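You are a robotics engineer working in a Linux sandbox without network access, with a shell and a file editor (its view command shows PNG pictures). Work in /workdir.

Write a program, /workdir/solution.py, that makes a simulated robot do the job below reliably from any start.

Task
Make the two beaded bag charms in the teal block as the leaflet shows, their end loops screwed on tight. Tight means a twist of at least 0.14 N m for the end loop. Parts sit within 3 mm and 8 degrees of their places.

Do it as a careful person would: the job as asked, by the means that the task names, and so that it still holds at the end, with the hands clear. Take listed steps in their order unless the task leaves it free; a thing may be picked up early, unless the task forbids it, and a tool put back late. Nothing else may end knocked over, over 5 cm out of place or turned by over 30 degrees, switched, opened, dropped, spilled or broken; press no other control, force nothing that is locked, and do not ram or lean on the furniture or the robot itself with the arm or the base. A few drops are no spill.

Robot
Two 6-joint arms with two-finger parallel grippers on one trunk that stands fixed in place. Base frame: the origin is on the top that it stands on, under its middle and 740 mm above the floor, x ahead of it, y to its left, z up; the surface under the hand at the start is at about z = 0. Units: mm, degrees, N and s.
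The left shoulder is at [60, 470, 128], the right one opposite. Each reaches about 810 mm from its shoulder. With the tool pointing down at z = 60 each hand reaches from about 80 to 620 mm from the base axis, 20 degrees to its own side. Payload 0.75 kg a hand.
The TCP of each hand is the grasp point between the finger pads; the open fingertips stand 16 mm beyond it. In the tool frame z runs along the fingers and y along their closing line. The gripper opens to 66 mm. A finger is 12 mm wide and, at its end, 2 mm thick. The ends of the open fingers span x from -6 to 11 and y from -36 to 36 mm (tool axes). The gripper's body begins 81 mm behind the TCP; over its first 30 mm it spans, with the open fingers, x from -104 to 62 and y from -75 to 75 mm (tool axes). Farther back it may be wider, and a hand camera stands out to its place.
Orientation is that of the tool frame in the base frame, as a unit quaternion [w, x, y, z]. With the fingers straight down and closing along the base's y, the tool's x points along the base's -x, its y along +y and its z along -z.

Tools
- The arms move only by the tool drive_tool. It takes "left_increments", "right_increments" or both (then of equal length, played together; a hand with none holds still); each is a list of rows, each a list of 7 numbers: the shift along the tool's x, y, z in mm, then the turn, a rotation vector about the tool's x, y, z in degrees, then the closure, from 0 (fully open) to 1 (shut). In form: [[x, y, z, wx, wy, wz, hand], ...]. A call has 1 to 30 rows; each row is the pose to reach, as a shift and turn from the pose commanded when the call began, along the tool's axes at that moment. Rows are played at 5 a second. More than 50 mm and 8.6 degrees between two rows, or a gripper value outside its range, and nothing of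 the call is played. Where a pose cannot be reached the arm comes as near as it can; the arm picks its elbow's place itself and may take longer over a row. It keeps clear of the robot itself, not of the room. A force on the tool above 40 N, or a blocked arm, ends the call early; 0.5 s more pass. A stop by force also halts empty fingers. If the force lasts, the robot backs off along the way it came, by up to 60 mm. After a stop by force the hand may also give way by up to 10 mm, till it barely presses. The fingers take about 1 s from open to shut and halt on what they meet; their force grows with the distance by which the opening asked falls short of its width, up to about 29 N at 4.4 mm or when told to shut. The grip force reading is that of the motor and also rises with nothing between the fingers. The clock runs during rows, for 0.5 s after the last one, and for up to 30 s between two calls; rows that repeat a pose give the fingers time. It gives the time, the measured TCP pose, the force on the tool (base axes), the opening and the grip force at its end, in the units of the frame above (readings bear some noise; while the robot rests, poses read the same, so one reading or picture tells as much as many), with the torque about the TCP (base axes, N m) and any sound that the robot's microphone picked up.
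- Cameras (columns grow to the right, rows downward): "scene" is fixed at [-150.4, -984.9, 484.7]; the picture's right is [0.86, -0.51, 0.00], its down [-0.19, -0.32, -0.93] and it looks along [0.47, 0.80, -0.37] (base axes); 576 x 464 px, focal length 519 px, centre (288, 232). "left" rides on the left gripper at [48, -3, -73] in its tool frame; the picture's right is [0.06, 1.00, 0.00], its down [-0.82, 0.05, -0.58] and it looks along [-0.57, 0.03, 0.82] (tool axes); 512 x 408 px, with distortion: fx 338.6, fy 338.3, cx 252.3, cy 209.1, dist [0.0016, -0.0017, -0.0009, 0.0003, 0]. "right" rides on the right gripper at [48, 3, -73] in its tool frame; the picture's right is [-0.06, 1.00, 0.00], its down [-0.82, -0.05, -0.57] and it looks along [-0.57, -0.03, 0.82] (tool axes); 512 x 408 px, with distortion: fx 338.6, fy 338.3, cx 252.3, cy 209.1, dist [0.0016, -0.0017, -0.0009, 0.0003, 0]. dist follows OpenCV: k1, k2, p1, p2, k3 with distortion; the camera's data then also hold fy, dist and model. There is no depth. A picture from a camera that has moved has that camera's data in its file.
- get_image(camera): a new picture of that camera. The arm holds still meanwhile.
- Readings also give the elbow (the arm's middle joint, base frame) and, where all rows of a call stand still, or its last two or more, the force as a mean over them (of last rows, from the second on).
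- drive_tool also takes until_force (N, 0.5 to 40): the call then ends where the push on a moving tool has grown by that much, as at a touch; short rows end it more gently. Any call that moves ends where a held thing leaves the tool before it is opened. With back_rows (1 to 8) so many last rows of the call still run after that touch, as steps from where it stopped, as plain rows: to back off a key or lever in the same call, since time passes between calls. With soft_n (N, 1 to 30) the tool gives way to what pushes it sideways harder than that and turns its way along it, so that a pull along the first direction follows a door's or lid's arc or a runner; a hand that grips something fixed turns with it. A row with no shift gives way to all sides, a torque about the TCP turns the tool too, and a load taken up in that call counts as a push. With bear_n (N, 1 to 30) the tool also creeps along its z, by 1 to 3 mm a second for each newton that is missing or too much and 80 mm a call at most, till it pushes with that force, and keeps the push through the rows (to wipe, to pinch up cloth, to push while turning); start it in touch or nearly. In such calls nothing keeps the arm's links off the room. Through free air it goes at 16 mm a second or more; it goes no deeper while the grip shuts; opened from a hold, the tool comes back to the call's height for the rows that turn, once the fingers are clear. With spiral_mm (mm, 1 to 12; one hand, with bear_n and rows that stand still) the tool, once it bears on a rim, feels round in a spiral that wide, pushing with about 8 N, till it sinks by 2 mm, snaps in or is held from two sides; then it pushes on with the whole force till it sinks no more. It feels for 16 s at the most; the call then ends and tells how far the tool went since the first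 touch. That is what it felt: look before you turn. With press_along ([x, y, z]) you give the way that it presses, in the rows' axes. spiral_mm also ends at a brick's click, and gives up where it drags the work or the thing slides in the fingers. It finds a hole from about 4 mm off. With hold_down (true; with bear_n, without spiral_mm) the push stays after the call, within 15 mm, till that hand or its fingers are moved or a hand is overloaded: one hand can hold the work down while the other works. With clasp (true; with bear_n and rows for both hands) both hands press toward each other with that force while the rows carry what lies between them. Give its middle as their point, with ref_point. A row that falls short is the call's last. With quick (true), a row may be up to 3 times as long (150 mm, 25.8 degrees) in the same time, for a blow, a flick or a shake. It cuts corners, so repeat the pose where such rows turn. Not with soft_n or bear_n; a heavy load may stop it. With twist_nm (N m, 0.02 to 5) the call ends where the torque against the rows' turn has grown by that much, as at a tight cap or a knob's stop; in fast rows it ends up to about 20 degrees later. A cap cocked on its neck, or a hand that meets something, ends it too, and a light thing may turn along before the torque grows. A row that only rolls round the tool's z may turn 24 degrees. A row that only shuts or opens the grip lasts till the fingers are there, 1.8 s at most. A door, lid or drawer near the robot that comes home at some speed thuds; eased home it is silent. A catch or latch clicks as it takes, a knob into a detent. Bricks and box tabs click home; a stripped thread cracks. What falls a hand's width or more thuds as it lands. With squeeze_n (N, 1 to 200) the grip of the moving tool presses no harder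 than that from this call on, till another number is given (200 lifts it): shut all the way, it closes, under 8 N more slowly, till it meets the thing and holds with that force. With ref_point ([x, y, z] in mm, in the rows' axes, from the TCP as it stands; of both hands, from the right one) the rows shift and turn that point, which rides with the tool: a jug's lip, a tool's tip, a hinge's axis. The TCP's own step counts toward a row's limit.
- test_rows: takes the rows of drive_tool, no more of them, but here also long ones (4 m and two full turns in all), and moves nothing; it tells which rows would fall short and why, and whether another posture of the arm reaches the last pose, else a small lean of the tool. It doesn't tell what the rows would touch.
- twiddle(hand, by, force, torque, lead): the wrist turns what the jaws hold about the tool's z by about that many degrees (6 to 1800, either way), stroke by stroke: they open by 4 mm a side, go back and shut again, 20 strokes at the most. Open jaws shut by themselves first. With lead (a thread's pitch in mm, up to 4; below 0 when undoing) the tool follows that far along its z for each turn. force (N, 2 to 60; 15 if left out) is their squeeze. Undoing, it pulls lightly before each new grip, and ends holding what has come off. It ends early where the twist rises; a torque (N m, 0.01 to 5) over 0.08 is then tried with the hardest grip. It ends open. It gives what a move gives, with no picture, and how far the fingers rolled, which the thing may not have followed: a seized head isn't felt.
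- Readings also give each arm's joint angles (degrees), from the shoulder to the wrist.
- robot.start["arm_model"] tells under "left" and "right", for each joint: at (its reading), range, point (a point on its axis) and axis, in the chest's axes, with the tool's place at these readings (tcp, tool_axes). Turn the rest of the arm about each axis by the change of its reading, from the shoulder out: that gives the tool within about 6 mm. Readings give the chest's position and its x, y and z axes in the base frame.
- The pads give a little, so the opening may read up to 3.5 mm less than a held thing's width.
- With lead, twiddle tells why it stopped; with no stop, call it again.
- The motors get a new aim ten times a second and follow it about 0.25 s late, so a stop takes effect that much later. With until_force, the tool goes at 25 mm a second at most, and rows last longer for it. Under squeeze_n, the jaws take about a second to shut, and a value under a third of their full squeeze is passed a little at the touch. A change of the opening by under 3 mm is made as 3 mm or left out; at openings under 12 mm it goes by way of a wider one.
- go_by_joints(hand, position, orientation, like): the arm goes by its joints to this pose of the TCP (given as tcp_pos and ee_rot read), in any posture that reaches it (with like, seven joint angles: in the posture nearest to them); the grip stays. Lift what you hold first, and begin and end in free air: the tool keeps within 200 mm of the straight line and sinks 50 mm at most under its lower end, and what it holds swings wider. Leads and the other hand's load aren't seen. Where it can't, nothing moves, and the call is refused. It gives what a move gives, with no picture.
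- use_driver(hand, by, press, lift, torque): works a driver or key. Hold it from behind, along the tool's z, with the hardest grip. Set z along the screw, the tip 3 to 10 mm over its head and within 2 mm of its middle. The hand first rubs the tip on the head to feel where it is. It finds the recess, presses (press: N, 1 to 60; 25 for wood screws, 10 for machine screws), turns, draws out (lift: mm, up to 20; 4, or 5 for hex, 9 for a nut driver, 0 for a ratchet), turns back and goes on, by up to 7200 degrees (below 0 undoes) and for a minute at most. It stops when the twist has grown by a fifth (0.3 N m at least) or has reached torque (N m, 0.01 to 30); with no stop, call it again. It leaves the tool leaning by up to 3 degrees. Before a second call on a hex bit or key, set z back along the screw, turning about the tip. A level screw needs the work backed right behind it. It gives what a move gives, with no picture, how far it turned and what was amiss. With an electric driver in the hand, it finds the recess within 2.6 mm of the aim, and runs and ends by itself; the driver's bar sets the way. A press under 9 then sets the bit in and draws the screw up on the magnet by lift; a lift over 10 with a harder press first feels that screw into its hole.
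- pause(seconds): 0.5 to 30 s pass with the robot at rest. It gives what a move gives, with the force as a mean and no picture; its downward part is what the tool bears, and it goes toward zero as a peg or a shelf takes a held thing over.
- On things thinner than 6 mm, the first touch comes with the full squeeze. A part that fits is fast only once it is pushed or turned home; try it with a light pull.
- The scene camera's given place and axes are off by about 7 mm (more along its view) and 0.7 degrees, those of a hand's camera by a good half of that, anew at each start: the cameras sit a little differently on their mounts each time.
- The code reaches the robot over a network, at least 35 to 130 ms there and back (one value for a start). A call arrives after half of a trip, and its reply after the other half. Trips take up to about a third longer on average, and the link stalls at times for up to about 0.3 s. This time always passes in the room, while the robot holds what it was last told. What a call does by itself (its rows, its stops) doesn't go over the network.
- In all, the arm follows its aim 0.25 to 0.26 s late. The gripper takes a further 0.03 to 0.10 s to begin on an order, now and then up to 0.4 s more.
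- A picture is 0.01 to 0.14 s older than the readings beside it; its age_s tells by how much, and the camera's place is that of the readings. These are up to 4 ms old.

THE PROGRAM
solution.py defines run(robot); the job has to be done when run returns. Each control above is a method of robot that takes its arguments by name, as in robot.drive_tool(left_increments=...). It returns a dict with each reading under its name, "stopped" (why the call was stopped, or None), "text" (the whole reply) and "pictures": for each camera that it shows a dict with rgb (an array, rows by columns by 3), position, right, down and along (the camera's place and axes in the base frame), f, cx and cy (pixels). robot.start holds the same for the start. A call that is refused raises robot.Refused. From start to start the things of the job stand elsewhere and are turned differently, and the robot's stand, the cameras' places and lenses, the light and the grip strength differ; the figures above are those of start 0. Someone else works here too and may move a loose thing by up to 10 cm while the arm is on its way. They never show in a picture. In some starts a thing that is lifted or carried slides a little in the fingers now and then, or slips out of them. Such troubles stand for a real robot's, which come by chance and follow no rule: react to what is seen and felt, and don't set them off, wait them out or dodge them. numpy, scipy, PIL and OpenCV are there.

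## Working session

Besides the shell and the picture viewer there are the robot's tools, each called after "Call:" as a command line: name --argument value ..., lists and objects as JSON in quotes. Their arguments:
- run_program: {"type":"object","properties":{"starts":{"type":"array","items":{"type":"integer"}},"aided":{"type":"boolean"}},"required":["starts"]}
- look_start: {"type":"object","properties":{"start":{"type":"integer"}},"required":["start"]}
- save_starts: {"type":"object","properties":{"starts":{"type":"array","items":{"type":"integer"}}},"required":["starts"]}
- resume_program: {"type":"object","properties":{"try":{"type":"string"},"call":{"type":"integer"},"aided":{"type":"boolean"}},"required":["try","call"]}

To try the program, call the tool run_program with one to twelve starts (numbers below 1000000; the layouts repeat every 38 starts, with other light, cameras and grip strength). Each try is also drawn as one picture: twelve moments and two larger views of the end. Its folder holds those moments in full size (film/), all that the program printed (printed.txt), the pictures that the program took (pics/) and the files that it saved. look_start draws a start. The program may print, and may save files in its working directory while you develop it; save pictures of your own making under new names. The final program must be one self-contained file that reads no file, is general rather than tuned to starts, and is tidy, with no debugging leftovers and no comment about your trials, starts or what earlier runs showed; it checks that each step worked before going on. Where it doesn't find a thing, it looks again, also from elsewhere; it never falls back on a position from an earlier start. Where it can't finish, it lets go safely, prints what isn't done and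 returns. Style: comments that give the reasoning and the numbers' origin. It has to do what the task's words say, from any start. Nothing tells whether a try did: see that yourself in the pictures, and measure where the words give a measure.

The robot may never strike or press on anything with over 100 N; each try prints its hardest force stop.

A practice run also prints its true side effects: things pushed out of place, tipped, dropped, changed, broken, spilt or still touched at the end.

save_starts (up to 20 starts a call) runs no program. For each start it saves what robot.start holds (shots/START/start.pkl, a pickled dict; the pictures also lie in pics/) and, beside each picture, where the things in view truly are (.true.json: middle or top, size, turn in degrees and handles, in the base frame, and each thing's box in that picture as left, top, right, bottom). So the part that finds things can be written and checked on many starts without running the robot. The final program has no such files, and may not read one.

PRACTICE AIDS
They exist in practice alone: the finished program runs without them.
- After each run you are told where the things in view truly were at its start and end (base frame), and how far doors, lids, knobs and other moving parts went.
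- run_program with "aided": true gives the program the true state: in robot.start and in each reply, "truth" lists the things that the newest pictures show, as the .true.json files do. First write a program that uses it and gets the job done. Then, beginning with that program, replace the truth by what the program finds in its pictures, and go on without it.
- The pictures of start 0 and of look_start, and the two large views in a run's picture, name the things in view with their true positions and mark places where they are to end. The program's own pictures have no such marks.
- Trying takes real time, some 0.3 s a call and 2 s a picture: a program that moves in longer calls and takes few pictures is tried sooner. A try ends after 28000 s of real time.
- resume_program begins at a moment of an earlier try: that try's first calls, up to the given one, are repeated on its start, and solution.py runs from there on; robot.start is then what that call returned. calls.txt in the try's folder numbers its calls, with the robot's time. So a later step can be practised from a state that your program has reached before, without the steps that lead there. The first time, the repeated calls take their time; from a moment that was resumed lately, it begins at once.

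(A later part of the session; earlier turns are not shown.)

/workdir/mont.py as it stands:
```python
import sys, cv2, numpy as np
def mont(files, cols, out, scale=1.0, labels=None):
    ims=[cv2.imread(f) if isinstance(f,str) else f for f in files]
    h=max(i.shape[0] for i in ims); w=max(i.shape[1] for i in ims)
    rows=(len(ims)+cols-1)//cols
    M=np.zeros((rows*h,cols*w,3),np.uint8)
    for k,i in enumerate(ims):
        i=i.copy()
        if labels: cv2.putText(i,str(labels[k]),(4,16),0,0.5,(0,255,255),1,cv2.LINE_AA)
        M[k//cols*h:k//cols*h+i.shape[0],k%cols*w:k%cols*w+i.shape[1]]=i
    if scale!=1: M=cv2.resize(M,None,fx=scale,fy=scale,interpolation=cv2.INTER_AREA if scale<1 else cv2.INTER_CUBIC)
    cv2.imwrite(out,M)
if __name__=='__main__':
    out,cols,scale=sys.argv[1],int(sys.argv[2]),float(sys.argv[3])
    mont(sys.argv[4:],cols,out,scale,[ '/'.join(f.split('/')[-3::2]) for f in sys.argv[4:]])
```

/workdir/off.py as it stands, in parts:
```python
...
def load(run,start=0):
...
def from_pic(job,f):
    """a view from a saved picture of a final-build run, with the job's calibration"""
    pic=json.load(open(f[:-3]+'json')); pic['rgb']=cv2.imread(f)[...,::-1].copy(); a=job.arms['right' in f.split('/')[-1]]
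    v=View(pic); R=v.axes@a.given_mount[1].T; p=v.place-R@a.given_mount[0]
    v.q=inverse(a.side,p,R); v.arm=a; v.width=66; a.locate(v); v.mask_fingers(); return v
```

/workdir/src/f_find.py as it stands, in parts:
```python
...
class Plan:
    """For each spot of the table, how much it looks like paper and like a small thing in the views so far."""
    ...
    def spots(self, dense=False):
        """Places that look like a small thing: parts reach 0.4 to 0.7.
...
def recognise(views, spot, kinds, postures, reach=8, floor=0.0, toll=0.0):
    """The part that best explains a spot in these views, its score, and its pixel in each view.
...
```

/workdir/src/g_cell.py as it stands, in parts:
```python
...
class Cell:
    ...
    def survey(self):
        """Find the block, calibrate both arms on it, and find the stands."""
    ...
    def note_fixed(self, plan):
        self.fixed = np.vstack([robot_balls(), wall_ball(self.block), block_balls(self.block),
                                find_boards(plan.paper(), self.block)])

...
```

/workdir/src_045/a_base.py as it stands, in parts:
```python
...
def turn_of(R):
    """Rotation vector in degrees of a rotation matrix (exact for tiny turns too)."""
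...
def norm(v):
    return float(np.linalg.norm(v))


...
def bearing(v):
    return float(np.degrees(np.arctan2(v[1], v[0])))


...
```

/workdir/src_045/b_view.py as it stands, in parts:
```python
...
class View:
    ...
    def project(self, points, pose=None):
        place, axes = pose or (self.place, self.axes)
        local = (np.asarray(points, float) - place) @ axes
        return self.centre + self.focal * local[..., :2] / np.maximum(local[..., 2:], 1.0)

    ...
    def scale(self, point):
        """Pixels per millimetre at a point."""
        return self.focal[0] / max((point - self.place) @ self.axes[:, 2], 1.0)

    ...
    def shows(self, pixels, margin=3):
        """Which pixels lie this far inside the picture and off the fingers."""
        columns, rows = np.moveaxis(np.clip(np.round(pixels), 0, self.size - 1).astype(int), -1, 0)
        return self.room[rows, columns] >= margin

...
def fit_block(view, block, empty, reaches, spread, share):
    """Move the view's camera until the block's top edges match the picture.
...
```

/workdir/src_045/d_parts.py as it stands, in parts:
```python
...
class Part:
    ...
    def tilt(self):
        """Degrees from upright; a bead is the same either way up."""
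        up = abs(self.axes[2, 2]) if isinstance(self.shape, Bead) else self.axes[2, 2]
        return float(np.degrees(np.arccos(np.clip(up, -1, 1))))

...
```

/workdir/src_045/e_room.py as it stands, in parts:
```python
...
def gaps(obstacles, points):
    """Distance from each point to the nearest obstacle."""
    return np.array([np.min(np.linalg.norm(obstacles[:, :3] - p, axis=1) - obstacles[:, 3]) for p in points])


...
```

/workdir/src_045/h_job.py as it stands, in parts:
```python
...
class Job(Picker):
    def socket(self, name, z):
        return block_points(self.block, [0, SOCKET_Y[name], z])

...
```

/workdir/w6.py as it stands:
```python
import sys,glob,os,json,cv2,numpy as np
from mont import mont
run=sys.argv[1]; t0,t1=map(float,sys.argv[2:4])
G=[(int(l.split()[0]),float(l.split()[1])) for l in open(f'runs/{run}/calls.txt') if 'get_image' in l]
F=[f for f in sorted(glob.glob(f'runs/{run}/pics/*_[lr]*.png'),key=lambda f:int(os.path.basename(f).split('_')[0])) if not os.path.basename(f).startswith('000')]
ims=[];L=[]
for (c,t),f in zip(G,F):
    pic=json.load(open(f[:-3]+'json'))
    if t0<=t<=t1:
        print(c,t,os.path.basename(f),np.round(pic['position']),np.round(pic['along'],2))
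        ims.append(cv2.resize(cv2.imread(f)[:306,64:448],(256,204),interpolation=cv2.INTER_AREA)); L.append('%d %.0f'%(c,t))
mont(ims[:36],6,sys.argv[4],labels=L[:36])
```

```bash
cd /workdir; sed -n 260,673p src/h_job.py
```

```text
        self.loose.remove(part)
        arm.line(p + Z * 35, R, hold=0)
        self.check_held(arm)

    def check_held(self, arm, view=None):
        """Make sure that the part is still in the fingers; in a view, see whether it has slid or swung."""
        held = arm.held
        if not arm.holding():
            raise Trouble(f"the {held.kind} slipped out")
        if view is None:
            return
        near, far = held.carried(*view.tool), held.carried(*view.tool)
        spread = (2, 0.3, 0.05, 0.3, 1, 1.5)
        match = near.fit(view, (5, 3, 2), spread, view.tool[1])
        part = far if far.fit(view, (18, 12, 6, 3, 2), spread, view.tool[1]) > match + 0.1 else near
        keep("held", view, part)  # DEV
        arm.held = part.relative(*view.tool)
        # A slide toward the camera and one down the fingers look alike: half is put down to each.
        slide, sight = arm.held.place[0] - held.place[0], arm.held.place - arm.mount[0]
        if slide > 0.6:
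            arm.held.place -= sight / sight[0] * slide / 2
        note("held", part.kind, held.place, arm.held.place - held.place, turn_of(arm.held.axes @ held.axes.T), round(match, 2), "far" * (part is far))  # DEV

    def set_down(self, arm, p, R):
        spot = p + R @ arm.held.place
        self.check_held(arm, self.look_from(arm, p + Z * 35, R))
        p, R = self.resting_pose(arm.held, spot, R)
        arm.line(p + Z * 8, R, hold=0)
        arm.lower(p - Z, R, step=4)
        note("set down", arm.pose()[0] - p)  # DEV
        part = arm.held.carried(*arm.pose()).settled()
        arm.held = None
        self.loose.append(part)
        arm.set_opening(part.shape.width + EASY[0])
        arm.line(p - R[:, 2] * back_off(part) if part.shape is BAR else p + Z * 45, R, hold=0)

    def stock(self, kind, count):
        """This many loose parts of a kind. Missing ones are sought where they were lost, then everywhere."""
        middle = at_height(self.block, 0)
        for near, radius in ((middle if self.lost_at is None else self.lost_at, 130), (middle, 400)):
            wanted = [kind] * (count - sum(part.kind == kind for part in self.loose))
            if wanted:
                self.search(wanted, near, radius, True)
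        if wanted:
            raise GiveUp(f"the {kind} was not found")
        return [part for part in self.loose if part.kind == kind]

    def fetch(self, kind, count, arms, goal):
        """Get one of the `count` loose parts of a kind upright into the upright fingers of one of `arms`."""
        for _ in range(12):
            # Of two alike, each socket gets the one on its own side.
            part = max(self.stock(kind, count), key=lambda part: part.place[1] * (goal[1] - self.block[1]))
            if sum(grip.part is part for grip in self.failed) >= 3:
                self.forget(part)
                continue
            if isinstance(part.shape, Bead) and not part.upright():
                self.study_bead(part)
            direct = self.grips(part, arms, (0,), self.obstacles(part)) if part.upright() else []
            grip, rest = (direct[0], None) if direct else self.plan_move(part, arms, goal)
            note("fetch", kind, grip.arm.side, part.place, round(grip.yaw), grip.lean, round(grip.cost, 1), rest and rest[0])  # DEV
            self.failed.append(grip)
            grip = self.hover(grip)
            if grip:
                self.take(grip)
                self.failed.pop()
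                if not rest:
                    return grip.arm
                self.set_down(grip.arm, *rest)
        raise Trouble(f"the {kind} could not be taken")

    def get_clear(self):
        """After a trouble: rise off any rod, and set down what is still held."""
        arm = self.active
        self.lost_at, R = arm.pose()
        if not arm.holding():
            arm.held = None
            arm.set_opening(max(arm.read("width") + 12, 36))
        arm.rise(170)
        if arm.held is not None:
            lean = -np.degrees(np.arcsin(R[2, 0]))
            rest = self.plan_rest(arm, arm.held, lean, self.arms, self.lost_at, self.obstacles())
            if rest is None:
                raise GiveUp(f"there is no free spot for the {arm.held.kind}")
            self.set_down(arm, *rest)


# ------------------------------------------------------------------ the job

# The leaflet's steps: both bars, then the beads layer by layer, then both end loops.
PATTERN = {"left": ["bar", "red", "gold", "white", "black", "pink", "loop"],
           "right": ["bar", "green", "black", "blue", "gold", "yellow", "loop"]}
FOOT_Z = 24.0               # the middle of a seated bar's foot: the sockets are 10 mm deep
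TIP_HEIGHT = FOOT_Z + BAR.TIP
# A bar either stands flat in its socket, or jams there at 6 degrees or more: 10 mm off at its tip.
LEANING = 5.5
# Where a hole that has missed the rod's tip is tried next, in mm along the tool's x and y.
MISSES = ((0, 0), (1.3, 0), (-1.3, 0), (0, 1.3), (0, -1.3), (2.6, 0), (-2.6, 0))
STROKES = 14                # the thread takes about four turns
# Twist readings in N m, of which the wrist's friction makes up about 0.025: the one
# aimed at, and the one that will do where a weak grip slips round the barrel first.
TIGHT, TIGHT_ENOUGH = 0.2, 0.175


def righted(R, part):
    """The tool axes nearest to R that hold this part, given in tool axes, upright."""
    axis = R @ part.axes[:, 2]
    return swing(axis * np.sign(axis[2]), Z) @ R


class Job(Picker):
    def socket(self, name, z):
        return block_points(self.block, [0, SOCKET_Y[name], z])

    def plumb(self, name, point):
        """A point on a bar, or, if the bar leans, where that point belongs."""
        own = self.socket(name, point[2])
        return own if norm(point - own) > LEANING else point

    def next_part(self, name):
        """The part that comes next in a socket, in its place."""
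        stack = self.stacks[name]
        kind = PATTERN[name][len(stack)]
        z = stack[-1].place[2] + (stack[-1].shape.height + SHAPES[kind].height) / 2 if stack else FOOT_Z
        return Part(kind, self.socket(name, z), turn(Z * self.block[2]))

    def still_to_do(self):
        return {name: PATTERN[name][len(stack):] for name, stack in self.stacks.items()}

    def arms_at(self, name):
        """The arms that can work with upright fingers all the way down a socket's rod."""
        def reaches(arm, z):
            p = self.socket(name, z)
            return slack(inverse(arm.side, p, facing(bearing(p - SHOULDER[arm.side])))) > 0

        arms = [arm for arm in self.arms if reaches(arm, 35) and reaches(arm, 175)]
        if not arms:
            raise GiveUp("the block is out of reach")
        return arms

    def working_axes(self, arm, name, yaws, heights, roll=None):
        """Of these headings, the clearest for upright work over a socket, with little rolling or a given roll."""
        others = [part.balls() for part in self.loose + sum((s for n, s in self.stacks.items() if n != name), [])]
        obstacles = np.vstack([above(self.fixed, BLOCK_TOP)] + others)

        def cost(yaw):
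            poses = [inverse(arm.side, self.socket(name, z), facing(yaw)) for z in heights]
            room = min(clearance(arm.side, q, 36, obstacles) for q in poses)
            turning = abs(poses[0][5] - (arm.joints()[5] if roll is None else roll))
            # Looking toward the other socket, the camera has the plain top of the block behind the rod.
            astray = max(abs(wrap(yaw - bearing(self.socket(name, 0) - at_height(self.block, 0)) - 180)) - 50, 0)
            return 100 * (abs(poses[0][5]) > 150) + max(20 - room, 0) + (turning + astray) / 60

        return facing(min(yaws, key=cost))

    # ---- bars

    def seat(self, arm, name):
        """Put the held bar into its socket.

        It has only half a millimetre of play, so it goes in tipped, one corner first,
        is pushed into the socket's corner, and is straightened on its way down.
        """
        R = self.working_axes(arm, name, self.block[2] + np.arange(0, 360, 90), (40, 100))
        view = self.look_from(arm, self.socket(name, BLOCK_TOP + 60) - R @ arm.held.place, R)
        self.check_held(arm, view)
        # The block's edges in this picture tell where the socket is for this posture of the arm.
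        place, axes = view.place, view.axes
        empty = [other for other, stack in self.stacks.items() if not stack]
        fit_block(view, self.block, empty, (12, 8, 4, 2, 2), (3, 0.3), 0.5)
        note("block fit", *fit_block.share)  # DEV
        mouth = place + axes @ view.axes.T @ (self.socket(name, BLOCK_TOP) - view.place)
        square = turn(Z * (self.block[2] + turn_of(axes @ view.axes.T)[2]))
        note("mouth", mouth - self.socket(name, BLOCK_TOP), turn_of(axes @ view.axes.T))  # DEV
        held = arm.held
        R = righted(R, held)
        R = turn(Z * wrap(bearing(square[:, 0]) - bearing(R @ held.axes[:, 0]), 90)) @ R
        diagonal = square @ [1, 1, 0]
        tipped = turn(unit(np.cross(Z, diagonal)) * 10) @ R
        corner = held.place + R.T @ (10 * diagonal - 10 * Z)

        def tipped_at(inset, height):
            return mouth + diagonal * (SOCKET_HALF - inset) + Z * height - tipped @ corner

        arm.line(tipped_at(2.3, 12), tipped, hold=0)
        arm.lower(tipped_at(2.3, -4), tipped, step=4)
        note("corner", arm.pose()[0] - tipped_at(2.3, 0))  # DEV
        arm.line(tipped_at(-1.8, -4.5), tipped, step=1.2)
        note("swept", arm.pose()[0] - tipped_at(0, 0))  # DEV
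        seated = above_floor(mouth + Z * (FOOT_Z - BLOCK_TOP) - R @ held.place, R, mouth[2] + 0.5)
        arm.line(seated + Z * 4, R, step=1.5, hold=0)
        short = arm.lower(seated, R, step=2)
        note("seated", arm.pose()[0] - seated)  # DEV
        if short > 4:
            raise Trouble("the bar did not enter its socket")

    # ---- beads

    def find_tip(self, view, name):
        """Where a view shows the tip of a socket's rod, standing or leaning, or None."""
        tip, least = self.socket(name, TIP_HEIGHT), 1
        for reach, share in ((3.5, 0.6), (18, 0.75)):
            rod = Part("rod", self.socket(name, FOOT_Z), np.eye(3))
            score, pixel = Patch(view, tip, 5).match(rod, reach, toll=2)
            rod.place = view.on_level(view.project(tip) + pixel - view.project(rod.place), TIP_HEIGHT) - Z * BAR.TIP
            match = rod.fit(view, (1.5, 1.5), (0.4, 0.4, 0.05, 0.05, 0.05, 0.05))
            note("rod", view.tool[1].T @ (rod.place + Z * BAR.TIP - tip), round(score, 1), round(match, 2))  # DEV
            keep("rod", view, rod)  # DEV
            if score > least and match > share:
                return rod.place + Z * BAR.TIP
            # The tip scores 2 to 14 and a bare spot -7; farther off, a corner of the foot may score 5.
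            least = max(score + 8, 2.5)
        return None

    def over_tip(self, arm, name, R, miss):
        """Bring the mouth of the held part's hole just above the rod's tip; gives the pose at which they meet."""
        mouth = Z * arm.held.shape.height / 2
        for height in (38, 55, 75):                 # from lower down, the part would hide the tip
            view = self.look_from(arm, self.socket(name, TIP_HEIGHT + height) + mouth - R @ arm.held.place, R)
            self.check_held(arm, view)
            tip = self.find_tip(view, name)
            if tip is not None:
                break
        else:
            raise Trouble("the rod's tip is not to be seen")
        if arm.held.carried(*view.tool).tilt() > 4:
            R = righted(R, arm.held)
        meeting = tip + mouth - R @ (arm.held.place + [*miss, 0])
        arm.line(meeting + Z * 12, R, step=12, hold=0)
        arm.line(meeting + Z * 4, R, step=4)
        first = arm.pose()[0] - meeting  # DEV
        arm.settle(meeting)
        note("over", first, arm.pose()[0] - meeting)  # DEV
        self.check_held(arm)
        p, R = arm.pose()
        return at_height(p, meeting[2]), R

    def thread(self, arm, name):
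        """Lead the held bead down its rod, onto what is already there."""
        goal = self.next_part(name)
        axes = self.working_axes(arm, name, range(0, 360, 15), (goal.place[2] + 11, 170))
        for miss in MISSES:
            p, R = self.over_tip(arm, name, axes, miss)
            short = arm.lower(p - Z * 6.5, R, step=3)
            note("entry", miss, arm.pose()[0] - p, arm.read("contact_force"))  # DEV
            if short < 2.5:
                break
            arm.line(p + Z * 10, R, hold=0)
        else:
            raise Trouble(f"the {goal.kind} bead did not go onto its rod")
        bottom = self.plumb(name, at_height(p + R @ arm.held.place, goal.place[2] + 0.8)) - R @ arm.held.place
        arm.line(bottom, R, step=12)
        note("bottom", arm.pose()[0] - bottom)  # DEV

    # ---- end loops

    def roll_range(self, arm, name):
        """The widest range of the last joint in which the hand turns freely over a rod."""
        q = inverse(arm.side, self.socket(name, 122), facing(0))
        angles = np.arange(-135, 136, 15)
        runs = ndimage.label([clearance(arm.side, np.r_[q[:5], angle], 36, self.fixed) > 12 for angle in angles])[0]
        return angles[runs == np.bincount(runs, runs > 0).argmax()][[0, -1]]

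    def has_caught(self, arm, name):
        """Whether the thread holds the loop already, so that the beads come along when it is lifted a little.

        The bar stands loose in its socket: lifting such a loop away would pull the charm out.
        """
        p, R = arm.pose()
        before = arm.look()
        arm.line(p + Z * 5, R, step=2.5, hold=2)
        after = arm.look()
        front = np.array([self.socket(name, z) + R @ [9, y, 0] for z in range(66, 98) for y in range(-12, 13)])
        front = front[before.shows(before.project(front))]
        pixels = before.project(front)
        hanging, standing = (np.abs(sample(after.rgb, at) - sample(before.rgb, pixels)).mean()
                             for at in (pixels, after.project(front)))
        note("caught?", arm.pose()[0] - p, hanging, standing)  # DEV
        # Beads that hang on it differ from the first picture a quarter as much as beads that stand would.
        caught = hanging < 0.6 * standing
        if caught:
            arm.lower(p - Z * 2, R, step=2.5)
        return caught

    def start_loop(self, arm, name):
        """Start the held loop on its thread; gives the place of its barrel."""
        first, last = self.roll_range(arm, name)
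        axes = self.working_axes(arm, name, range(0, 360, 15), (120, 170), roll=first)
        for miss in MISSES:
            p, R = self.over_tip(arm, name, axes, miss)
            # The rod goes 5.5 mm into the barrel before the threads meet.
            sunk = 7 - arm.lower(p - Z * 7, R, step=3)
            note("touch", miss, arm.pose()[0] - p, arm.read("contact_force"))  # DEV
            if sunk > 3 or self.has_caught(arm, name):
                break
            arm.line(p + Z * 12, R, hold=0)
        else:
            raise Trouble("the end loop did not go onto its rod")
        barrel = p + R @ arm.held.place
        arm.held = None                             # from here on it stays with the bar
        shift = self.plumb(name, barrel) - barrel
        if shift.any():
            arm.line(arm.pose()[0] + shift - Z, R, step=3)
        arm.roll(max(last - arm.joints()[5], 0))
        note("started", first, last, arm.pose()[0] - p, arm.read("contact_force"), arm.twist())  # DEV
        return barrel + shift

    def tighten(self, arm, name, barrel):
        """Turn the loop stroke by stroke, until two readings show it tight."""
        first, last = self.roll_range(arm, name)
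        barrel = at_height(barrel, self.next_part(name).place[2] + 1.5)
        twists, enough = [0.0, 0.0], TIGHT
        for _ in range(STROKES):
            arm.set_opening(34)
            arm.roll(first - arm.aimed()[5], hold=0)
            R = facing(bearing(-arm.pose()[1][:, 0]))
            # Taken off its middle, the barrel would be squeezed out of the pads.
            arm.line(barrel - R @ LOOP.grip, R)
            arm.settle(barrel - R @ LOOP.grip, within=0.8)
            note("stroke", arm.pose()[0] - barrel + R @ LOOP.grip)  # DEV
            arm.set_opening(0)
            if arm.read("width") < LOOP.width - 4:
                raise Trouble("the end loop is not on its rod")
            barrel = self.plumb(name, barrel)
            arm.rest_at(barrel - R @ LOOP.grip - Z * 2, R)      # a light push keeps the bar down in its socket
            if self.stroke(arm, last, twists):
                enough = max(enough - 0.01, TIGHT_ENOUGH)
            if sorted(twists)[-2] > enough:
                return
        raise Trouble("the end loop does not get tight")

    def stroke(self, arm, last, twists):
        """Turn as far as the wrist goes or until the loop is tight, noting the twists; tells if the pads slipped."""
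        most, slipped = 0.0, False
        seen = []  # DEV
        while not slipped and arm.aimed()[5] < last and sorted(twists)[-2] < TIGHT + 0.02:
            # From where the loop meets the beads, the twist rises by 0.004 N m a degree.
            arm.roll(min(30 if max(twists[-4:]) < 0.09 else 7, last + 1 - arm.aimed()[5]))
            twists.append(arm.twist())
            seen.append("%.2f/%.1f" % (twists[-1], arm.read("width")))  # DEV
            most = max(most, twists[-1])
            slipped = most > 0.15 and twists[-1] < most - 0.08
        note("twists", *seen)  # DEV
        arm.roll(-3, hold=0)
        return slipped

    # ---- the whole

    def seen_in_place(self, view, name):
        """Where a view shows a socket's next part sitting, or None."""
        def rated(part):
            return recognise([view], part.place, [part.kind], upright, 18 if part.shape is LOOP else 12,
                             part.place[2] - part.shape.height / 2)

        score, seen, _ = rated(self.next_part(name))
        # Without it, the bead below would show whole, and score at least 25 more.
        below = [rated(bead)[0] - 12 for bead in self.stacks[name][1:][-1:]]
        note("placed", seen.kind, seen.place - self.next_part(name).place, round(score), np.round(below), round(seen.off_colour(view), 2))  # DEV
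        keep("placed", view, seen)  # DEV
        # A bar that has fallen may stand on the socket's rim; a seated one is seen within 2.5 mm.
        astray = seen.shape is BAR and norm(seen.place - self.next_part(name).place) > 4.5
        return seen.place if score > max([15] + below) and not astray else None

    def let_go(self, arm, name):
        """Open the fingers, rise off the rod, and see that the part sits in its place."""
        goal = self.next_part(name)
        arm.held = None
        arm.set_opening(goal.shape.width + 12)
        arm.rise(180 if goal.shape is LOOP else 160)
        place = self.seen_in_place(arm.look(), name)
        if place is None:
            raise Trouble(f"the {goal.kind} is not in its place")
        if goal.shape is LOOP and norm(place - goal.place) > LEANING:
            raise Trouble("the charm leans")

    def recover(self, name):
        """Get clear after a trouble; gives the part's place if it has come to sit in its socket all the same."""
        arm, held = self.active, self.active.holding()
        self.get_clear()
        if not held and norm((self.lost_at - self.socket(name, 0))[:2]) < 25:
            ahead = bearing(-arm.pose()[1][:, 0])
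            for side in (60, -60):
                R = self.working_axes(arm, name, ahead + side + np.arange(-30, 31, 15), (175,))
                place = self.seen_in_place(self.look_from(arm, self.socket(name, 175), R), name)
                if place is not None:
                    return place
        return None

    def put(self, name):
        """Bring a socket's next part to its place, mending what goes wrong on the way."""
        goal, trouble = self.next_part(name), None
        count = sum(self.still_to_do().values(), []).count(goal.kind)
        for _ in range(8):
            try:
                place = self.recover(name) if trouble else None
                if place is None:
                    arm = self.fetch(goal.kind, count, self.arms_at(name), goal.place)
                    place = {BAR: self.seat, LOOP: self.start_loop}.get(goal.shape, self.thread)(arm, name)
                if goal.shape is LOOP:
                    self.tighten(self.active, name, place)
                self.let_go(self.active, name)
                self.stacks[name].append(goal)
                return
            except Trouble as newest:
                note("TROUBLE", newest)  # DEV
                trouble = newest
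        raise GiveUp(str(trouble))

    def make_charms(self):
        self.survey()
        self.take_stock(PATTERN["left"] + PATTERN["right"])
        for _ in PATTERN["left"]:
            for name in PATTERN:
                self.put(name)
        self.park(self.active)
```

```bash
cd /workdir; ls runs | tail -3; ls runs/054*; cat w2.py | head -60; cat runs/054*/*315*/printed.txt | tail -20; cat runs/054*/*337*/printed.txt | tail -30
```

```text
054_start325
054_start328
054_start337
runs/054_start311:
calls.txt
film
film.png
pics
printed.txt
solution.py

runs/054_start315:
calls.txt
film
film.png
pics
printed.txt
solution.py

runs/054_start319:
calls.txt
film
film.png
pics
printed.txt
solution.py

runs/054_start325:
calls.txt
film
film.png
pics
printed.txt
solution.py

runs/054_start328:
calls.txt
film
film.png
pics
printed.txt
solution.py

runs/054_start337:
calls.txt
film
film.png
pics
printed.txt
solution.py
# replay the survey of a final-build run from its saved pictures
from off import *
import os
def survey(run):
    s=int(run.split('start')[1])
    class Rb: pass
    Rb.start=pickle.load(open(f'shots/{s}/start.pkl','rb')); job=Job(Rb)
    F=[f for f in sorted(glob.glob(f'runs/{run}/pics/*_[lr]*.png'),key=lambda f:int(os.path.basename(f).split('_')[0])) if not os.path.basename(f).startswith('000')]
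    V=[from_pic(job,f) for f in F[:36]]
    high=[v.tool[0][2]>270 for v in V]
    # survey = up to the last high view
    n=18
    while high[n]: n+=1
    V=V[:n]
    g=[]
    for v in V[:10]:
        b=rough_block(v)
        if b is not None:
            sight_block(v,b,(20,12,8,4,2,2)); g+=[b]*bool(v.sighting)
    for a in job.arms: a.fingertips=see_fingertips([v for v in V if v.arm is a])
    job.views=V; job.block=np.median(g,axis=0); job.recalibrate(); job.recalibrate()
    return job,V,F
if __name__=='__main__':
    job,V,F=survey(sys.argv[1]); print(len(V),job.block,[np.round(v.tool[0]) for v in V])
    plan=Plan(V); job.note_fixed(plan); B=find_boards(plan.paper())
    pickle.dump((job.block,[a.errors for a in job.arms],job.fixed),open('tmp/w2_%s.pkl'%sys.argv[1],'wb'))
    im=np.dstack([np.clip(255*plan.votes[0]/(plan.weights[0]+1e-3),0,255)]*3).astype(np.uint8)
    im[plan.paper()]=(im[plan.paper()]*0.5+np.array([0,100,0])).astype(np.uint8)
    for b in B:
        i,j=((b[:2]-PLAN_ORIGIN)/PLAN_STEP).astype(int); cv2.circle(im,(int(j),int(i)),1,(0,0,255),-1)
    cv2.imwrite('tmp/k.png',cv2.resize(im[::-1,::-1],None,fx=1.8,fy=1.8))cat: 'runs/054*/*315*/printed.txt': No such file or directory
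cat: 'runs/054*/*337*/printed.txt': No such file or directory
```

```bash
cd /workdir; cat > tmp/d315.py <<'E'
import sys; sys.path.insert(0,'/workdir')
from w2 import *
import time
t=time.time()
job,V,F=survey('054_start315')
job.note_fixed(Plan(V))
print('survey',time.time()-t, job.block)
for n in (357,358,359,360,361,362,363,366,367,368,369,370,371,372,373,378,393,407):
    for f in glob.glob(f'runs/054_start315/pics/{n}_[lr]*.png'):
        v=from_pic(job,f); P=np.array([135,91,7.])
        px=v.project(P[None])
        if v.shows(px)[0]:
            sc,seen,_=recognise([v],P,['loop'],any_way,14,0)
            print(n,np.round(px),round(norm(v.place-P)),round(sc,1),np.round(seen.place),round(seen.tilt()),np.round(seen.axes[:,0],2),np.round(seen.axes[:,2],2))
print('gap',gaps(job.fixed,np.array([[135,91,0.]])))
E
timeout 100 python3 tmp/d315.py; sed -n '/def identify/,/def search/p' src/g_cell.py; sed -n '/^def any_way/,/^def /p;/^def toppled/,/^def /p' src/*.py
```

```text
calibration [255.59  60.48   0.01] 15 0 3.2914880999172476
calibration [255.57  60.48   0.01] 15 0 3.279485025004223
survey 7.872797727584839 [255.57  60.48   0.01]
357 [[253. 138.]] 433 16.6 [122.  87.   8.] 90 [-0. -0.  1.] [0.67 0.74 0.  ]
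359 [[242. 185.]] 477 10.0 [130.  91.   6.] 0 [-0.64  0.77  0.  ] [0. 0. 1.]
361 [[294. 228.]] 541 13.8 [123.  85.   8.] 90 [-0.37  0.33  0.87] [0.67 0.74 0.  ]
363 [[295. 148.]] 443 5.0 [137.  97.   6.] 0 [-0.5   0.87  0.  ] [0. 0. 1.]
371 [[212. 244.]] 308 20.6 [123.  86.   8.] 90 [-0.37  0.33  0.87] [0.67 0.74 0.  ]
373 [[66. 61.]] 264 30.5 [123.  84.   8.] 90 [-0.37  0.33  0.87] [0.67 0.74 0.  ]
378 [[177. 127.]] 434 12.2 [127.  86.   6.] 0 [-0.17  0.98  0.  ] [0. 0. 1.]
393 [[176.  73.]] 409 33.9 [125.  82.   8.] 90 [-0.37  0.33  0.87] [0.67 0.74 0.  ]
407 [[254. 140.]] 432 18.5 [123.  84.   8.] 90 [-0.37  0.33  0.87] [0.67 0.74 0.  ]
gap [84.45]
    def identify(self, views, spots, wanted, postures, least, toll):
        """Move the wanted kinds that show at these spots in `least` views to the loose parts; gives their marks.

        Each spot's score is lessened by its toll.
        """
        found, marks = [], []
        charms = np.reshape([part.place for stack in self.stacks.values() for part in stack[1:]], (-1, 3))
        for spot, cost in zip(spots, toll):
            floor = spot[2] - PLAN_HEIGHT
            best = [v for v in views if v.scale(spot) > 0.5 and v.shows(v.project(spot), 16 * v.scale(spot))
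                    and not behind(spot[None], v.place, charms, 17)[0]]
            if cost < 24 and len(best) >= least and gaps(above(self.obstacles(), floor), [spot])[0] > 6:
                best = sorted(best, key=lambda view: -view.scale(spot))[:8]
                score, part, _ = recognise(best[:5], spot, set(wanted), postures, 12 if floor else 8, floor)
                found.append((score - cost - 5 * sum(norm(part.place - p) < 12 for p in self.mistaken), part, best))
        for score, part, best in sorted(found, key=lambda entry: -entry[0]):
            if score > 16 and part.kind in wanted and gaps(above(self.obstacles(), part.floor()), [part.place])[0] > 2:
                note("found", part.kind, part.place, round(part.tilt()), round(score), len(best))  # DEV
                wanted.remove(part.kind)
                self.loose.append(part)
                matches = [(view, *Patch(view, part.place).match(part, 6)) for view in best]
                marks.append((part, [(view, pixel) for view, own, pixel in matches if own > 0.5 * score]))
        return marks

    def search(self, wanted, near, radius, fallen, views=()):
def toppled(shape):
    if shape is BAR:
        return [lying(yaw) for yaw in range(0, 360, 4)]
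    if shape is LOOP:           # once it has rolled, its ring need not lie flat
        return [axes @ turn(Z * roll) for axes in laid_out(shape) for roll in range(0, 180, 30)]
    return [lying(yaw, tilt) for tilt in (30, 48, 62, 76, 90) for yaw in range(0, 360 if tilt < 90 else 180, 15)]


def any_way(shape):
def any_way(shape):
    return upright(shape) + toppled(shape)


def recognise(views, spot, kinds, postures, reach=8, floor=0.0, toll=0.0):
```

```bash
cd /workdir; tail -5 runs/054_start337/printed.txt | cut -c1-300; wc -l runs/054_start337/calls.txt; tail -150 runs/054_start337/calls.txt | cut -c1-170 | head -60; sed -n '/^class Loop/,/^class /p' src/d_parts.py | head -50
```

```text
Stopped: the end loop is not on its rod.
Not done on the left charm: loop.
Not done on the right charm: loop.
779 runs/054_start337/calls.txt
630 980.2 s drive_tool
631 981.3 s drive_tool
632 982.2 s drive_tool
633 983.5 s drive_tool
634 988.1 s drive_tool
635 992.0 s drive_tool
636 993.0 s drive_tool
637 993.8 s drive_tool
638 994.7 s drive_tool
639 995.5 s drive_tool
640 996.3 s drive_tool
641 998.1 s drive_tool
642 999.6 s drive_tool
643 1001.0 s drive_tool
644 1006.0 s drive_tool
645 1010.5 s drive_tool
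646 1010.6 s get_image
647 1011.8 s drive_tool
648 1016.2 s drive_tool
649 1020.2 s drive_tool
650 1021.7 s drive_tool
651 1022.5 s drive_tool
652 1023.4 s drive_tool
653 1024.2 s drive_tool
654 1025.0 s drive_tool
655 1026.4 s drive_tool
656 1027.9 s drive_tool
657 1029.3 s drive_tool
658 1034.3 s drive_tool
659 1038.8 s drive_tool
660 1038.9 s get_image
661 1040.1 s drive_tool
662 1044.6 s drive_tool
663 1048.7 s drive_tool
664 1050.1 s drive_tool
665 1050.9 s drive_tool
666 1052.4 s drive_tool
667 1053.2 s drive_tool
668 1055.0 s drive_tool
669 1057.0 s drive_tool
670 1058.8 s drive_tool
671 1060.7 s drive_tool
672 1062.5 s drive_tool
673 1064.3 s drive_tool
674 1066.2 s drive_tool
675 1068.0 s drive_tool
676 1069.8 s drive_tool
677 1070.7 s drive_tool
678 1072.0 s drive_tool
679 1076.6 s drive_tool
680 1080.5 s drive_tool
681 1081.6 s drive_tool
682 1082.4 s drive_tool
683 1083.2 s drive_tool
684 1084.0 s drive_tool
685 1084.9 s drive_tool
686 1086.1 s drive_tool
687 1086.9 s drive_tool
688 1088.8 s drive_tool
689 1090.6 s drive_tool
class Loop:
    """An end loop; its own z runs from the middle of the barrel to the ring, which lies in x-z."""
    width, height = 16.0, 12.0
    # The barrel sits firmest in the fingers 22.5 degrees off the ring's plane.
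    period, grip_yaws, grip = 180, (22.5, -22.5, 157.5, -157.5), np.array([PAD_X, 0, 11.5])
    balls = balls([[0, 0, 0], [0, 0, 16.5]], 10)
    RING_Z, RING, WIRE, CREASE, HOLE = 16.5, 7.4, 1.7, 6.0, 2.8
    solid = revolve([(7.6, -6), (8, -5.5), (8, 6), (3.5, 9)])
    circle = ring_of(32)[:, [0, 2, 1]]

    def edges(self, eye):
        points, outward = rim(self.solid, eye, 36)
        # From above, the crease between the barrel and its cone shows; from below, the lower rim and the hole.
        level = self.CREASE if eye[2] > 0 else -self.height / 2
        arc = ring_of(24)[ring_of(24) @ eye > 12]
        points = np.vstack([points, arc * self.width / 2 + Z * level])
        outward = np.vstack([outward, unit(np.cross(np.cross(Z, arc), arc * self.width / 2 + Z * level - eye))])
        if eye[2] < -0.35 * norm(eye):
            points = np.vstack([points, ring_of(10) * self.HOLE + Z * level])
            outward = np.vstack([outward, -ring_of(10)])
        wire = Z * self.RING_Z + self.circle * self.RING
        normal = unit(np.cross(np.cross(Y, self.circle), wire - eye))
        free = wire[:, 2] > 11
        points = np.vstack([points, (wire + normal * self.WIRE)[free], (wire - normal * self.WIRE)[free]])
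        outward = np.vstack([outward, normal[free], -normal[free]])
        shown = ~(behind(points, eye, wire, self.WIRE - 0.15) | behind(points, eye, np.array([[0, 0, 0.0]]), 7.0))
        return points[shown], outward[shown]


# Half profiles (radius, height above the middle), measured in close pictures.
ROUND = Bead([(10.8, 0), (10.45, 3), (9.2, 5.5), (7.75, 7.5), (6.65, 9)])
FLAT = Bead([(10.15, 0), (9.9, 2), (9.4, 3.5), (8.5, 4.5)])
LONG = Bead([(8.5, 0), (8.35, 4), (7.8, 7.5), (6.95, 10)])
FACETED = Bead([(10.6, 0), (10.6, 2.7), (6.7, 7.5)])
BAR, LOOP = Bar(), Loop()
SHAPES = {"red": ROUND, "blue": ROUND, "gold": FLAT, "black": FLAT, "white": LONG, "yellow": LONG,
          "pink": FACETED, "green": FACETED, "bar": BAR, "loop": LOOP, "rod": Rod()}


# Their colours as the hand cameras show them: medians over many views and lights.
COLOURS = {"red": (190, 35, 35), "blue": (44, 76, 172), "gold": (195, 152, 70), "black": (50, 46, 42),
           "white": (185, 170, 152), "yellow": (185, 145, 25), "pink": (225, 110, 152), "green": (45, 140, 80),
           "bar": (150, 142, 132), "loop": (155, 148, 138)}
PALE = ("white", "bar", "loop")


def lying(yaw, tilt=90):
    """Axes of a part whose own z is tipped toward `yaw`, with its own x level."""
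    return turn(Z * (yaw + 90)) @ turn(X * tilt)
```

```bash
cd /workdir; cat > tmp/d315.py <<'E'
import sys; sys.path.insert(0,'/workdir')
from w2 import *
job,V,F=survey('054_start315')
job.note_fixed(Plan(V))
W=[]
for n in list(range(357,364))+list(range(374,420)):
    for f in glob.glob(f'runs/054_start315/pics/{n}_[lr]*.png'):
        W.append((n,from_pic(job,f)))
print([n for n,v in W])
P=np.array([129,88,7.])
for k in (2,4,7,9,12,len(W)):
    views=[v for n,v in W[:k]]
    plan=Plan(views)
    for dense in (False,True):
        s=plan.spots(dense=dense)
        d=np.linalg.norm((s-P)[:,:2],axis=1)
        print(k,dense,len(s),np.round(s[d<25]).tolist())
        for spot in s[d<25]:
            best = [v for v in views if v.scale(spot) > 0.5 and v.shows(v.project(spot), 16 * v.scale(spot))]
            best = sorted(best, key=lambda view: -view.scale(spot))[:8]
            if best:
                sc,seen,_=recognise(best[:5],spot,['loop'],any_way,8,0)
                print('   ',len(best),round(sc,1),np.round(seen.place),round(seen.tilt()))
E
timeout 100 python3 tmp/d315.py; sed -n '/^def recognise/,/^class /p' src/f_find.py src/d_parts.py | head -40; sed -n '/def spots/,/^def /p' src/*.py | head -40
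```

```text
def recognise(views, spot, kinds, postures, reach=8, floor=0.0, toll=0.0):
    """The part that best explains a spot in these views, its score, and its pixel in each view.

    The score is roughly 0.6 for each mm of matching edge: 25 to 80 for a part, under 12 for clutter.
    """
    patches, best = [Patch(view, spot) for view in views], (-np.inf, None, None)
    for shape in {SHAPES[kind] for kind in kinds}:
        alike = [kind for kind in kinds if SHAPES[kind] is shape]
        # A lying loop's middle is halfway between its barrel and its ring.
        trials = [Part.resting(alike[0], spot - axes[:, 2] * 9 * (shape is LOOP), axes, floor)
                  for axes in postures(shape)]
        matches = [[patch.match(trial, reach, toll) for patch in patches] for trial in trials]
        # Upright gets the benefit of the doubt; any long straight edge scores 20 or more as a lying bar.
        doubt = (postures is any_way) * (20 if shape is BAR else 2)
        scores = [np.mean([m[0] for m in row]) - doubt * (not trial.upright()) for row, trial in zip(matches, trials)]
        trial, pixels = trials[np.argmax(scores)], [m[1] for m in matches[np.argmax(scores)]]
        places = [view.on_level(pixel, trial.place[2]) for view, pixel in zip(views, pixels)]
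        for kind in alike:
            off = np.median([Part(kind, place, trial.axes).off_colour(view) for view, place in zip(views, places)])
            score = max(scores) - 70 * max(off - 0.2, 0)
            if score > best[0]:
                best = score, Part(kind, np.median(places, axis=0), trial.axes), pixels
    return best


# --------------------------------------------------------------- the parts

def revolve(profile, count=48):
    """Points on a solid of revolution, from (radius, height) pairs."""
    angles = np.linspace(0, 2 * np.pi, count, endpoint=False)
    return np.array([[r * np.cos(a), r * np.sin(a), z] for r, z in profile for a in angles])


def balls(centres, radius):
    """Obstacles are rows of balls: x, y, z and radius."""
    centres = np.reshape(centres, (-1, 3))
    return np.column_stack([centres, np.broadcast_to(radius, len(centres))])


def ring_of(count):
    def spots(self, dense=False):
        """Places that look like a small thing: parts reach 0.4 to 0.7.

        Things that touch each other make one blot, which `dense` covers with a place every 12 mm.
        """
        likeness = blur(self.votes[1] / (self.weights[1] + 1e-3), 3)
        if dense:
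            return PLAN[::6, ::6][likeness[::6, ::6] > 0.25].astype(float)
        return PLAN[(likeness > 0.28) & (likeness == ndimage.maximum_filter(likeness, 11))].astype(float)


BOARD_HEIGHT, BOARD_DEPTH, BOARD_SLOPE = 265.0, 193.0, 0.5      # the leaflet's and the card's stands lean 27 degrees


def whole_edge(mask, a, b):
```

```bash
cd /workdir; python3 w6.py 054_start337 880 1300 tmp/k2.png | tail -3
```

```text
739 1189.5 795_left.png [361. -12. 243.] [-0.54  0.17 -0.83]
753 1218.3 809_left.png [360. -12. 244.] [-0.53  0.16 -0.83]
767 1246.6 824_left.png [360. -13. 244.] [-0.53  0.16 -0.83]
```

View /workdir/tmp/k2.png

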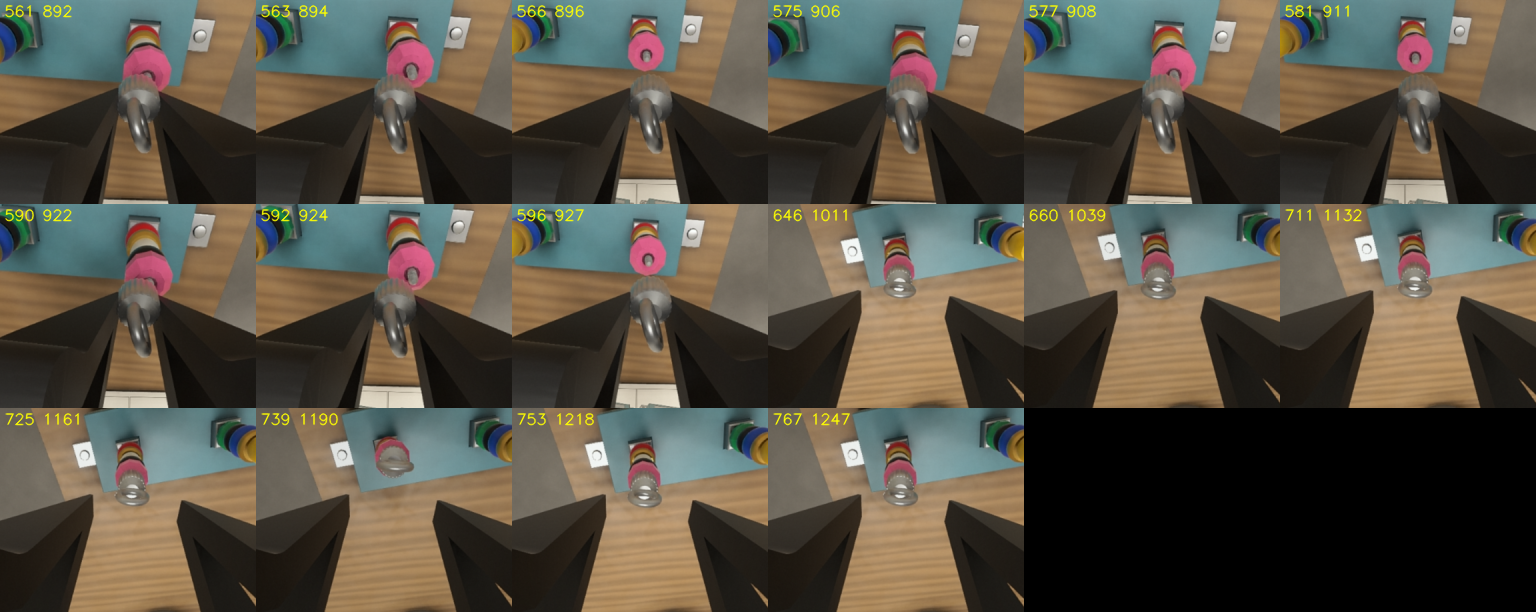

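```bash
cd /workdir; cat > tmp/d337.py <<'E'
import sys; sys.path.insert(0,'/workdir')
from w2 import *
job,V,F=survey('054_start337')
print(job.block, [np.round(a.fingertips,1).tolist() for a in job.arms], [np.round(a.mount[0],1) for a in job.arms],flush=True)
import json
for t in json.load(open(glob.glob('shots/337/pics/*scene*.true.json')[0] if glob.glob('shots/337/pics/*scene*.true.json') else glob.glob('shots/337/*scene*.true.json')[0])):
    if 'block' in str(t): print(str(t)[:250])
A=sorted(glob.glob('runs/054_start337/pics/*_left.png'),key=lambda f:int(os.path.basename(f).split('_')[0]))
for f in A[-14:]:
    v=from_pic(job,f); pl,ax=v.place.copy(),v.axes.copy()
    P=job.socket('left',111)
    sc,seen,_=recognise([v],P,['loop'],upright,18,105)
    fit_block(v,job.block,[],(12,8,4,2,2),(8,1.0),0.5)
    print(os.path.basename(f),np.round(v.tool[0]),round(bearing(-v.tool[1][:,0])),'loop',round(sc),np.round(v.tool[1].T@(seen.place-P),1),'cam',np.round(v.tool[1].T@(v.place-pl),1),np.round(turn_of(v.axes@ax.T),1),flush=True)
E
timeout 40 python3 tmp/d337.py; cat src/i_run.py; sed -n '/def look_round/,/def identify/p' src/g_cell.py | head -30; sed -n '/def set_opening/,/def twist/p;/def settle/,/def rest_at/p' src/c_arm.py | head -70
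```

```text
calibration [313.1  -42.32   0.15] 16 0 2.5403917805403036
calibration [313.09 -42.33   0.15] 16 0 2.5666154250888757
[313.09 -42.33   0.15] [[151.2, 126.0, 379.0, 141.5], [149.0, 136.8, 357.5, 124.2]] [array([ 45. ,  -7.4, -70.5]), array([ 47.3,   2.9, -80. ])]
616_left.png [323.  -1. 169.] 0 loop -8 [ 5.2 -2.   0. ] cam [-4.4 -1.4 -1.4] [0.3 1.1 0. ]
626_left.png [321.  -4. 129.] 1 loop 20 [-3.8 -3.7  0.1] cam [-0.4  1.5  0.6] [-0.5  0.  -0.3]
628_left.png [323.  -6. 136.] 1 loop -6 [12.8 -3.9  0. ] cam [-1.9  0.2 -0. ] [-0.1  0.5 -0.1]
632_left.png [322.  -1. 169.] 0 loop -7 [ 5.3 -1.3  0. ] cam [-4.2 -1.7 -1.7] [0.4 1.2 0.1]
641_left.png [322.  -6. 129.] 0 loop 1 [15.8 -5.1 -1.2] cam [-1.2  1.1  0. ] [-0.4  0.4 -0.2]
643_left.png [323.  -9. 136.] 0 loop -7 [12.1 -4.9 -0.9] cam [-0.5  1.8  0.2] [-0.5  0.  -0.2]
647_left.png [323.  -2. 167.] 1 loop -8 [ 5.2 -2.1  0. ] cam [-3.1 -0.3 -0.9] [ 0.1  0.8 -0. ]
699_left.png [316.  -2. 182.] 166 loop 31 [-0.8  0.9  0. ] cam [-1.3  1.4 -3.2] [ 0.2 -0.4 -0.1]
713_left.png [314.  -1. 174.] 166 loop 32 [-0.8  0.9  0. ] cam [-1.4  4.4 -3.6] [ 0.9 -0.6 -0.3]
766_left.png [315.  -1. 176.] 166 loop 31 [ 0.1  0.8 -0. ] cam [-2.1  3.1 -3.6] [ 0.6 -0.7 -0.2]
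780_left.png [316.  -2. 174.] 166 loop 31 [ 0.1  0.8 -0. ] cam [ 1.5  1.6 -1.6] [ 0.5  0.4 -0.1]
795_left.png [316.  -1. 173.] 166 loop 32 [16.9  0.8 -0.1] cam [ 0.8  1.3 -2. ] [ 0.4  0.2 -0.1]
809_left.png [316.  -2. 173.] 166 loop 31 [-0.8  0.9 -0. ] cam [ 0.2  0.9 -2.7] [ 0.2  0.  -0. ]
824_left.png [315.  -2. 173.] 166 loop 29 [-0.8  0.9 -0. ] cam [ 1.1  1.  -1.8] [ 0.4  0.3 -0.1]


def run(robot):
    job = Job(robot)
    setbacks = (GiveUp, Trouble, robot.Refused)
    try:
        job.make_charms()
    except setbacks as reason:
        if job.active is not None:
            with contextlib.suppress(*setbacks):
                job.get_clear()
            with contextlib.suppress(*setbacks):
                job.park(job.active)
        print(f"Stopped: {reason}.")
        for name, kinds in job.still_to_do().items():
            if kinds:
                print(f"Not done on the {name} charm: {', '.join(kinds)}.")
    else:
        print("Both charms stand in the block, with their end loops tight.")
    def look_round(self, target, lean, distances):
        """Views of a target from up to four sides, each from the first of the distances at which there is room."""
        arms = sorted(self.arms, key=lambda arm: norm(target - SHOULDER[arm.side]))
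        views, obstacles = [], self.obstacles()
        for side in range(0, 360, 90):
            for arm, distance, swerve in itertools.product(arms, distances, (0, 30, -30)):
                R = facing(side + swerve, lean)
                p = self.aim_camera(arm, target, R, distance, 125)
                q = inverse(arm.side, p, R)
                if slack(q) > 3 and clearance(arm.side, q, OPENING, obstacles) > 20:
                    arm.closure = 0.0
                    views.append(self.look_from(arm, p, R))
                    break
        return views

    def recalibrate(self, marks=()):
        """Calibrate, find the block afresh in every view that can show it, and calibrate again."""
        self.block = calibrate(self.arms, self.views, self.block, marks)
        for view in self.views:
            view.sighting = None
            if view.scale(at_height(self.block, BLOCK_TOP)) > 0.55:
                sight_block(view, self.block, (14, 8, 4, 2, 2))
        self.block = calibrate(self.arms, self.views, self.block, marks)
        note("calibration", self.block, sum(bool(v.sighting) for v in self.views), len(marks), np.abs(calibrate.fit.fun).max())  # DEV

    def survey(self):
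        """Find the block, calibrate both arms on it, and find the stands."""
        for arm in self.arms:
            p, R = arm.pose()
            arm.line(at_height(p, LOOKOUT), R, hold=0)
    def set_opening(self, width):
        self.closure = float(np.clip(1 - width / OPENING, 0, 1))
        self.play([self.aimed()])

    def holding(self):
        """Whether the part is still in the fingers; the pads give, so the opening reads up to 3.5 mm less."""
        return self.held is not None and self.read("width") > self.held.shape.width - 5

    def anchor(self):
        """Make the commanded pose known again: rows are relative, a move by joints is absolute."""
        q = self.joints()
        self.aim = p, R = forward(self.side, q - self.lag(q, 0))[:2]
        try:
            self.link.call("go_by_joints", hand=self.side, position=p.tolist(), orientation=to_quaternion(R),
                           like=self.read("joint angles"))
        except self.link.robot.Refused:
            self.aim = self.read_pose()

    def settle(self, p, within=0.4, tries=4):
    def settle(self, p, within=0.4, tries=4):
        """Take out the sideways error with the two wrist joints, which stick the least."""
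        """Take out the sideways error with the two wrist joints, which stick the least."""
        extra = np.zeros(6)
        extra = np.zeros(6)
        for _ in range(tries):
        for _ in range(tries):
            q = self.joints()
            q = self.joints()
            error = (p - self.pose()[0])[:2]
            error = (p - self.pose()[0])[:2]
            if norm(error) < within:
            if norm(error) < within:
                break
                break
            step = np.zeros(6)
            step = np.zeros(6)
            step[3:5] = np.linalg.solve(jacobian(self.side, q + self.offsets)[:2, 3:5], error)
            step[3:5] = np.linalg.solve(jacobian(self.side, q + self.offsets)[:2, 3:5], error)
            self.follow([q + step + extra * (extra * step > 0)], hold=0)
            self.follow([q + step + extra * (extra * step > 0)], hold=0)
            extra[3:5] += 0.5 * (q + step - self.joints())[3:5]      # a joint that stuck gets more next time
            extra[3:5] += 0.5 * (q + step - self.joints())[3:5]      # a joint that stuck gets more next time
        return norm((p - self.pose()[0])[:2])
        return norm((p - self.pose()[0])[:2])




# ------------------------------------------------------------- calibration
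# ------------------------------------------------------------- calibration


# Spreads of an arm's joint offsets, its camera's shift and its camera's turn, from the task's figures.
# Spreads of an arm's joint offsets, its camera's shift and its camera's turn, from the task's figures.
ARM_SPREAD = np.array([1.5, 1.5, 1.5, 3, 3, 3, 3.5, 3.5, 3.5, 0.4, 0.4, 0.4])
ARM_SPREAD = np.array([1.5, 1.5, 1.5, 3, 3, 3, 3.5, 3.5, 3.5, 0.4, 0.4, 0.4])
# A picture is trusted no more than the readings tell the camera's pose: 0.4 mm and 0.12 degrees.
# A picture is trusted no more than the readings tell the camera's pose: 0.4 mm and 0.12 degrees.
POSE_NOISE = np.repeat([0.4, 0.12], 3)
POSE_NOISE = np.repeat([0.4, 0.12], 3)




def sight_block(view, block, reaches):
def sight_block(view, block, reaches):
    """Note in the view where its camera stood relative to the block, and how surely."""
    """Note in the view where its camera stood relative to the block, and how surely."""
    information = fit_block(view, block, SOCKET_Y, reaches, (15, 5), 0.75)
    information = fit_block(view, block, SOCKET_Y, reaches, (15, 5), 0.75)
```

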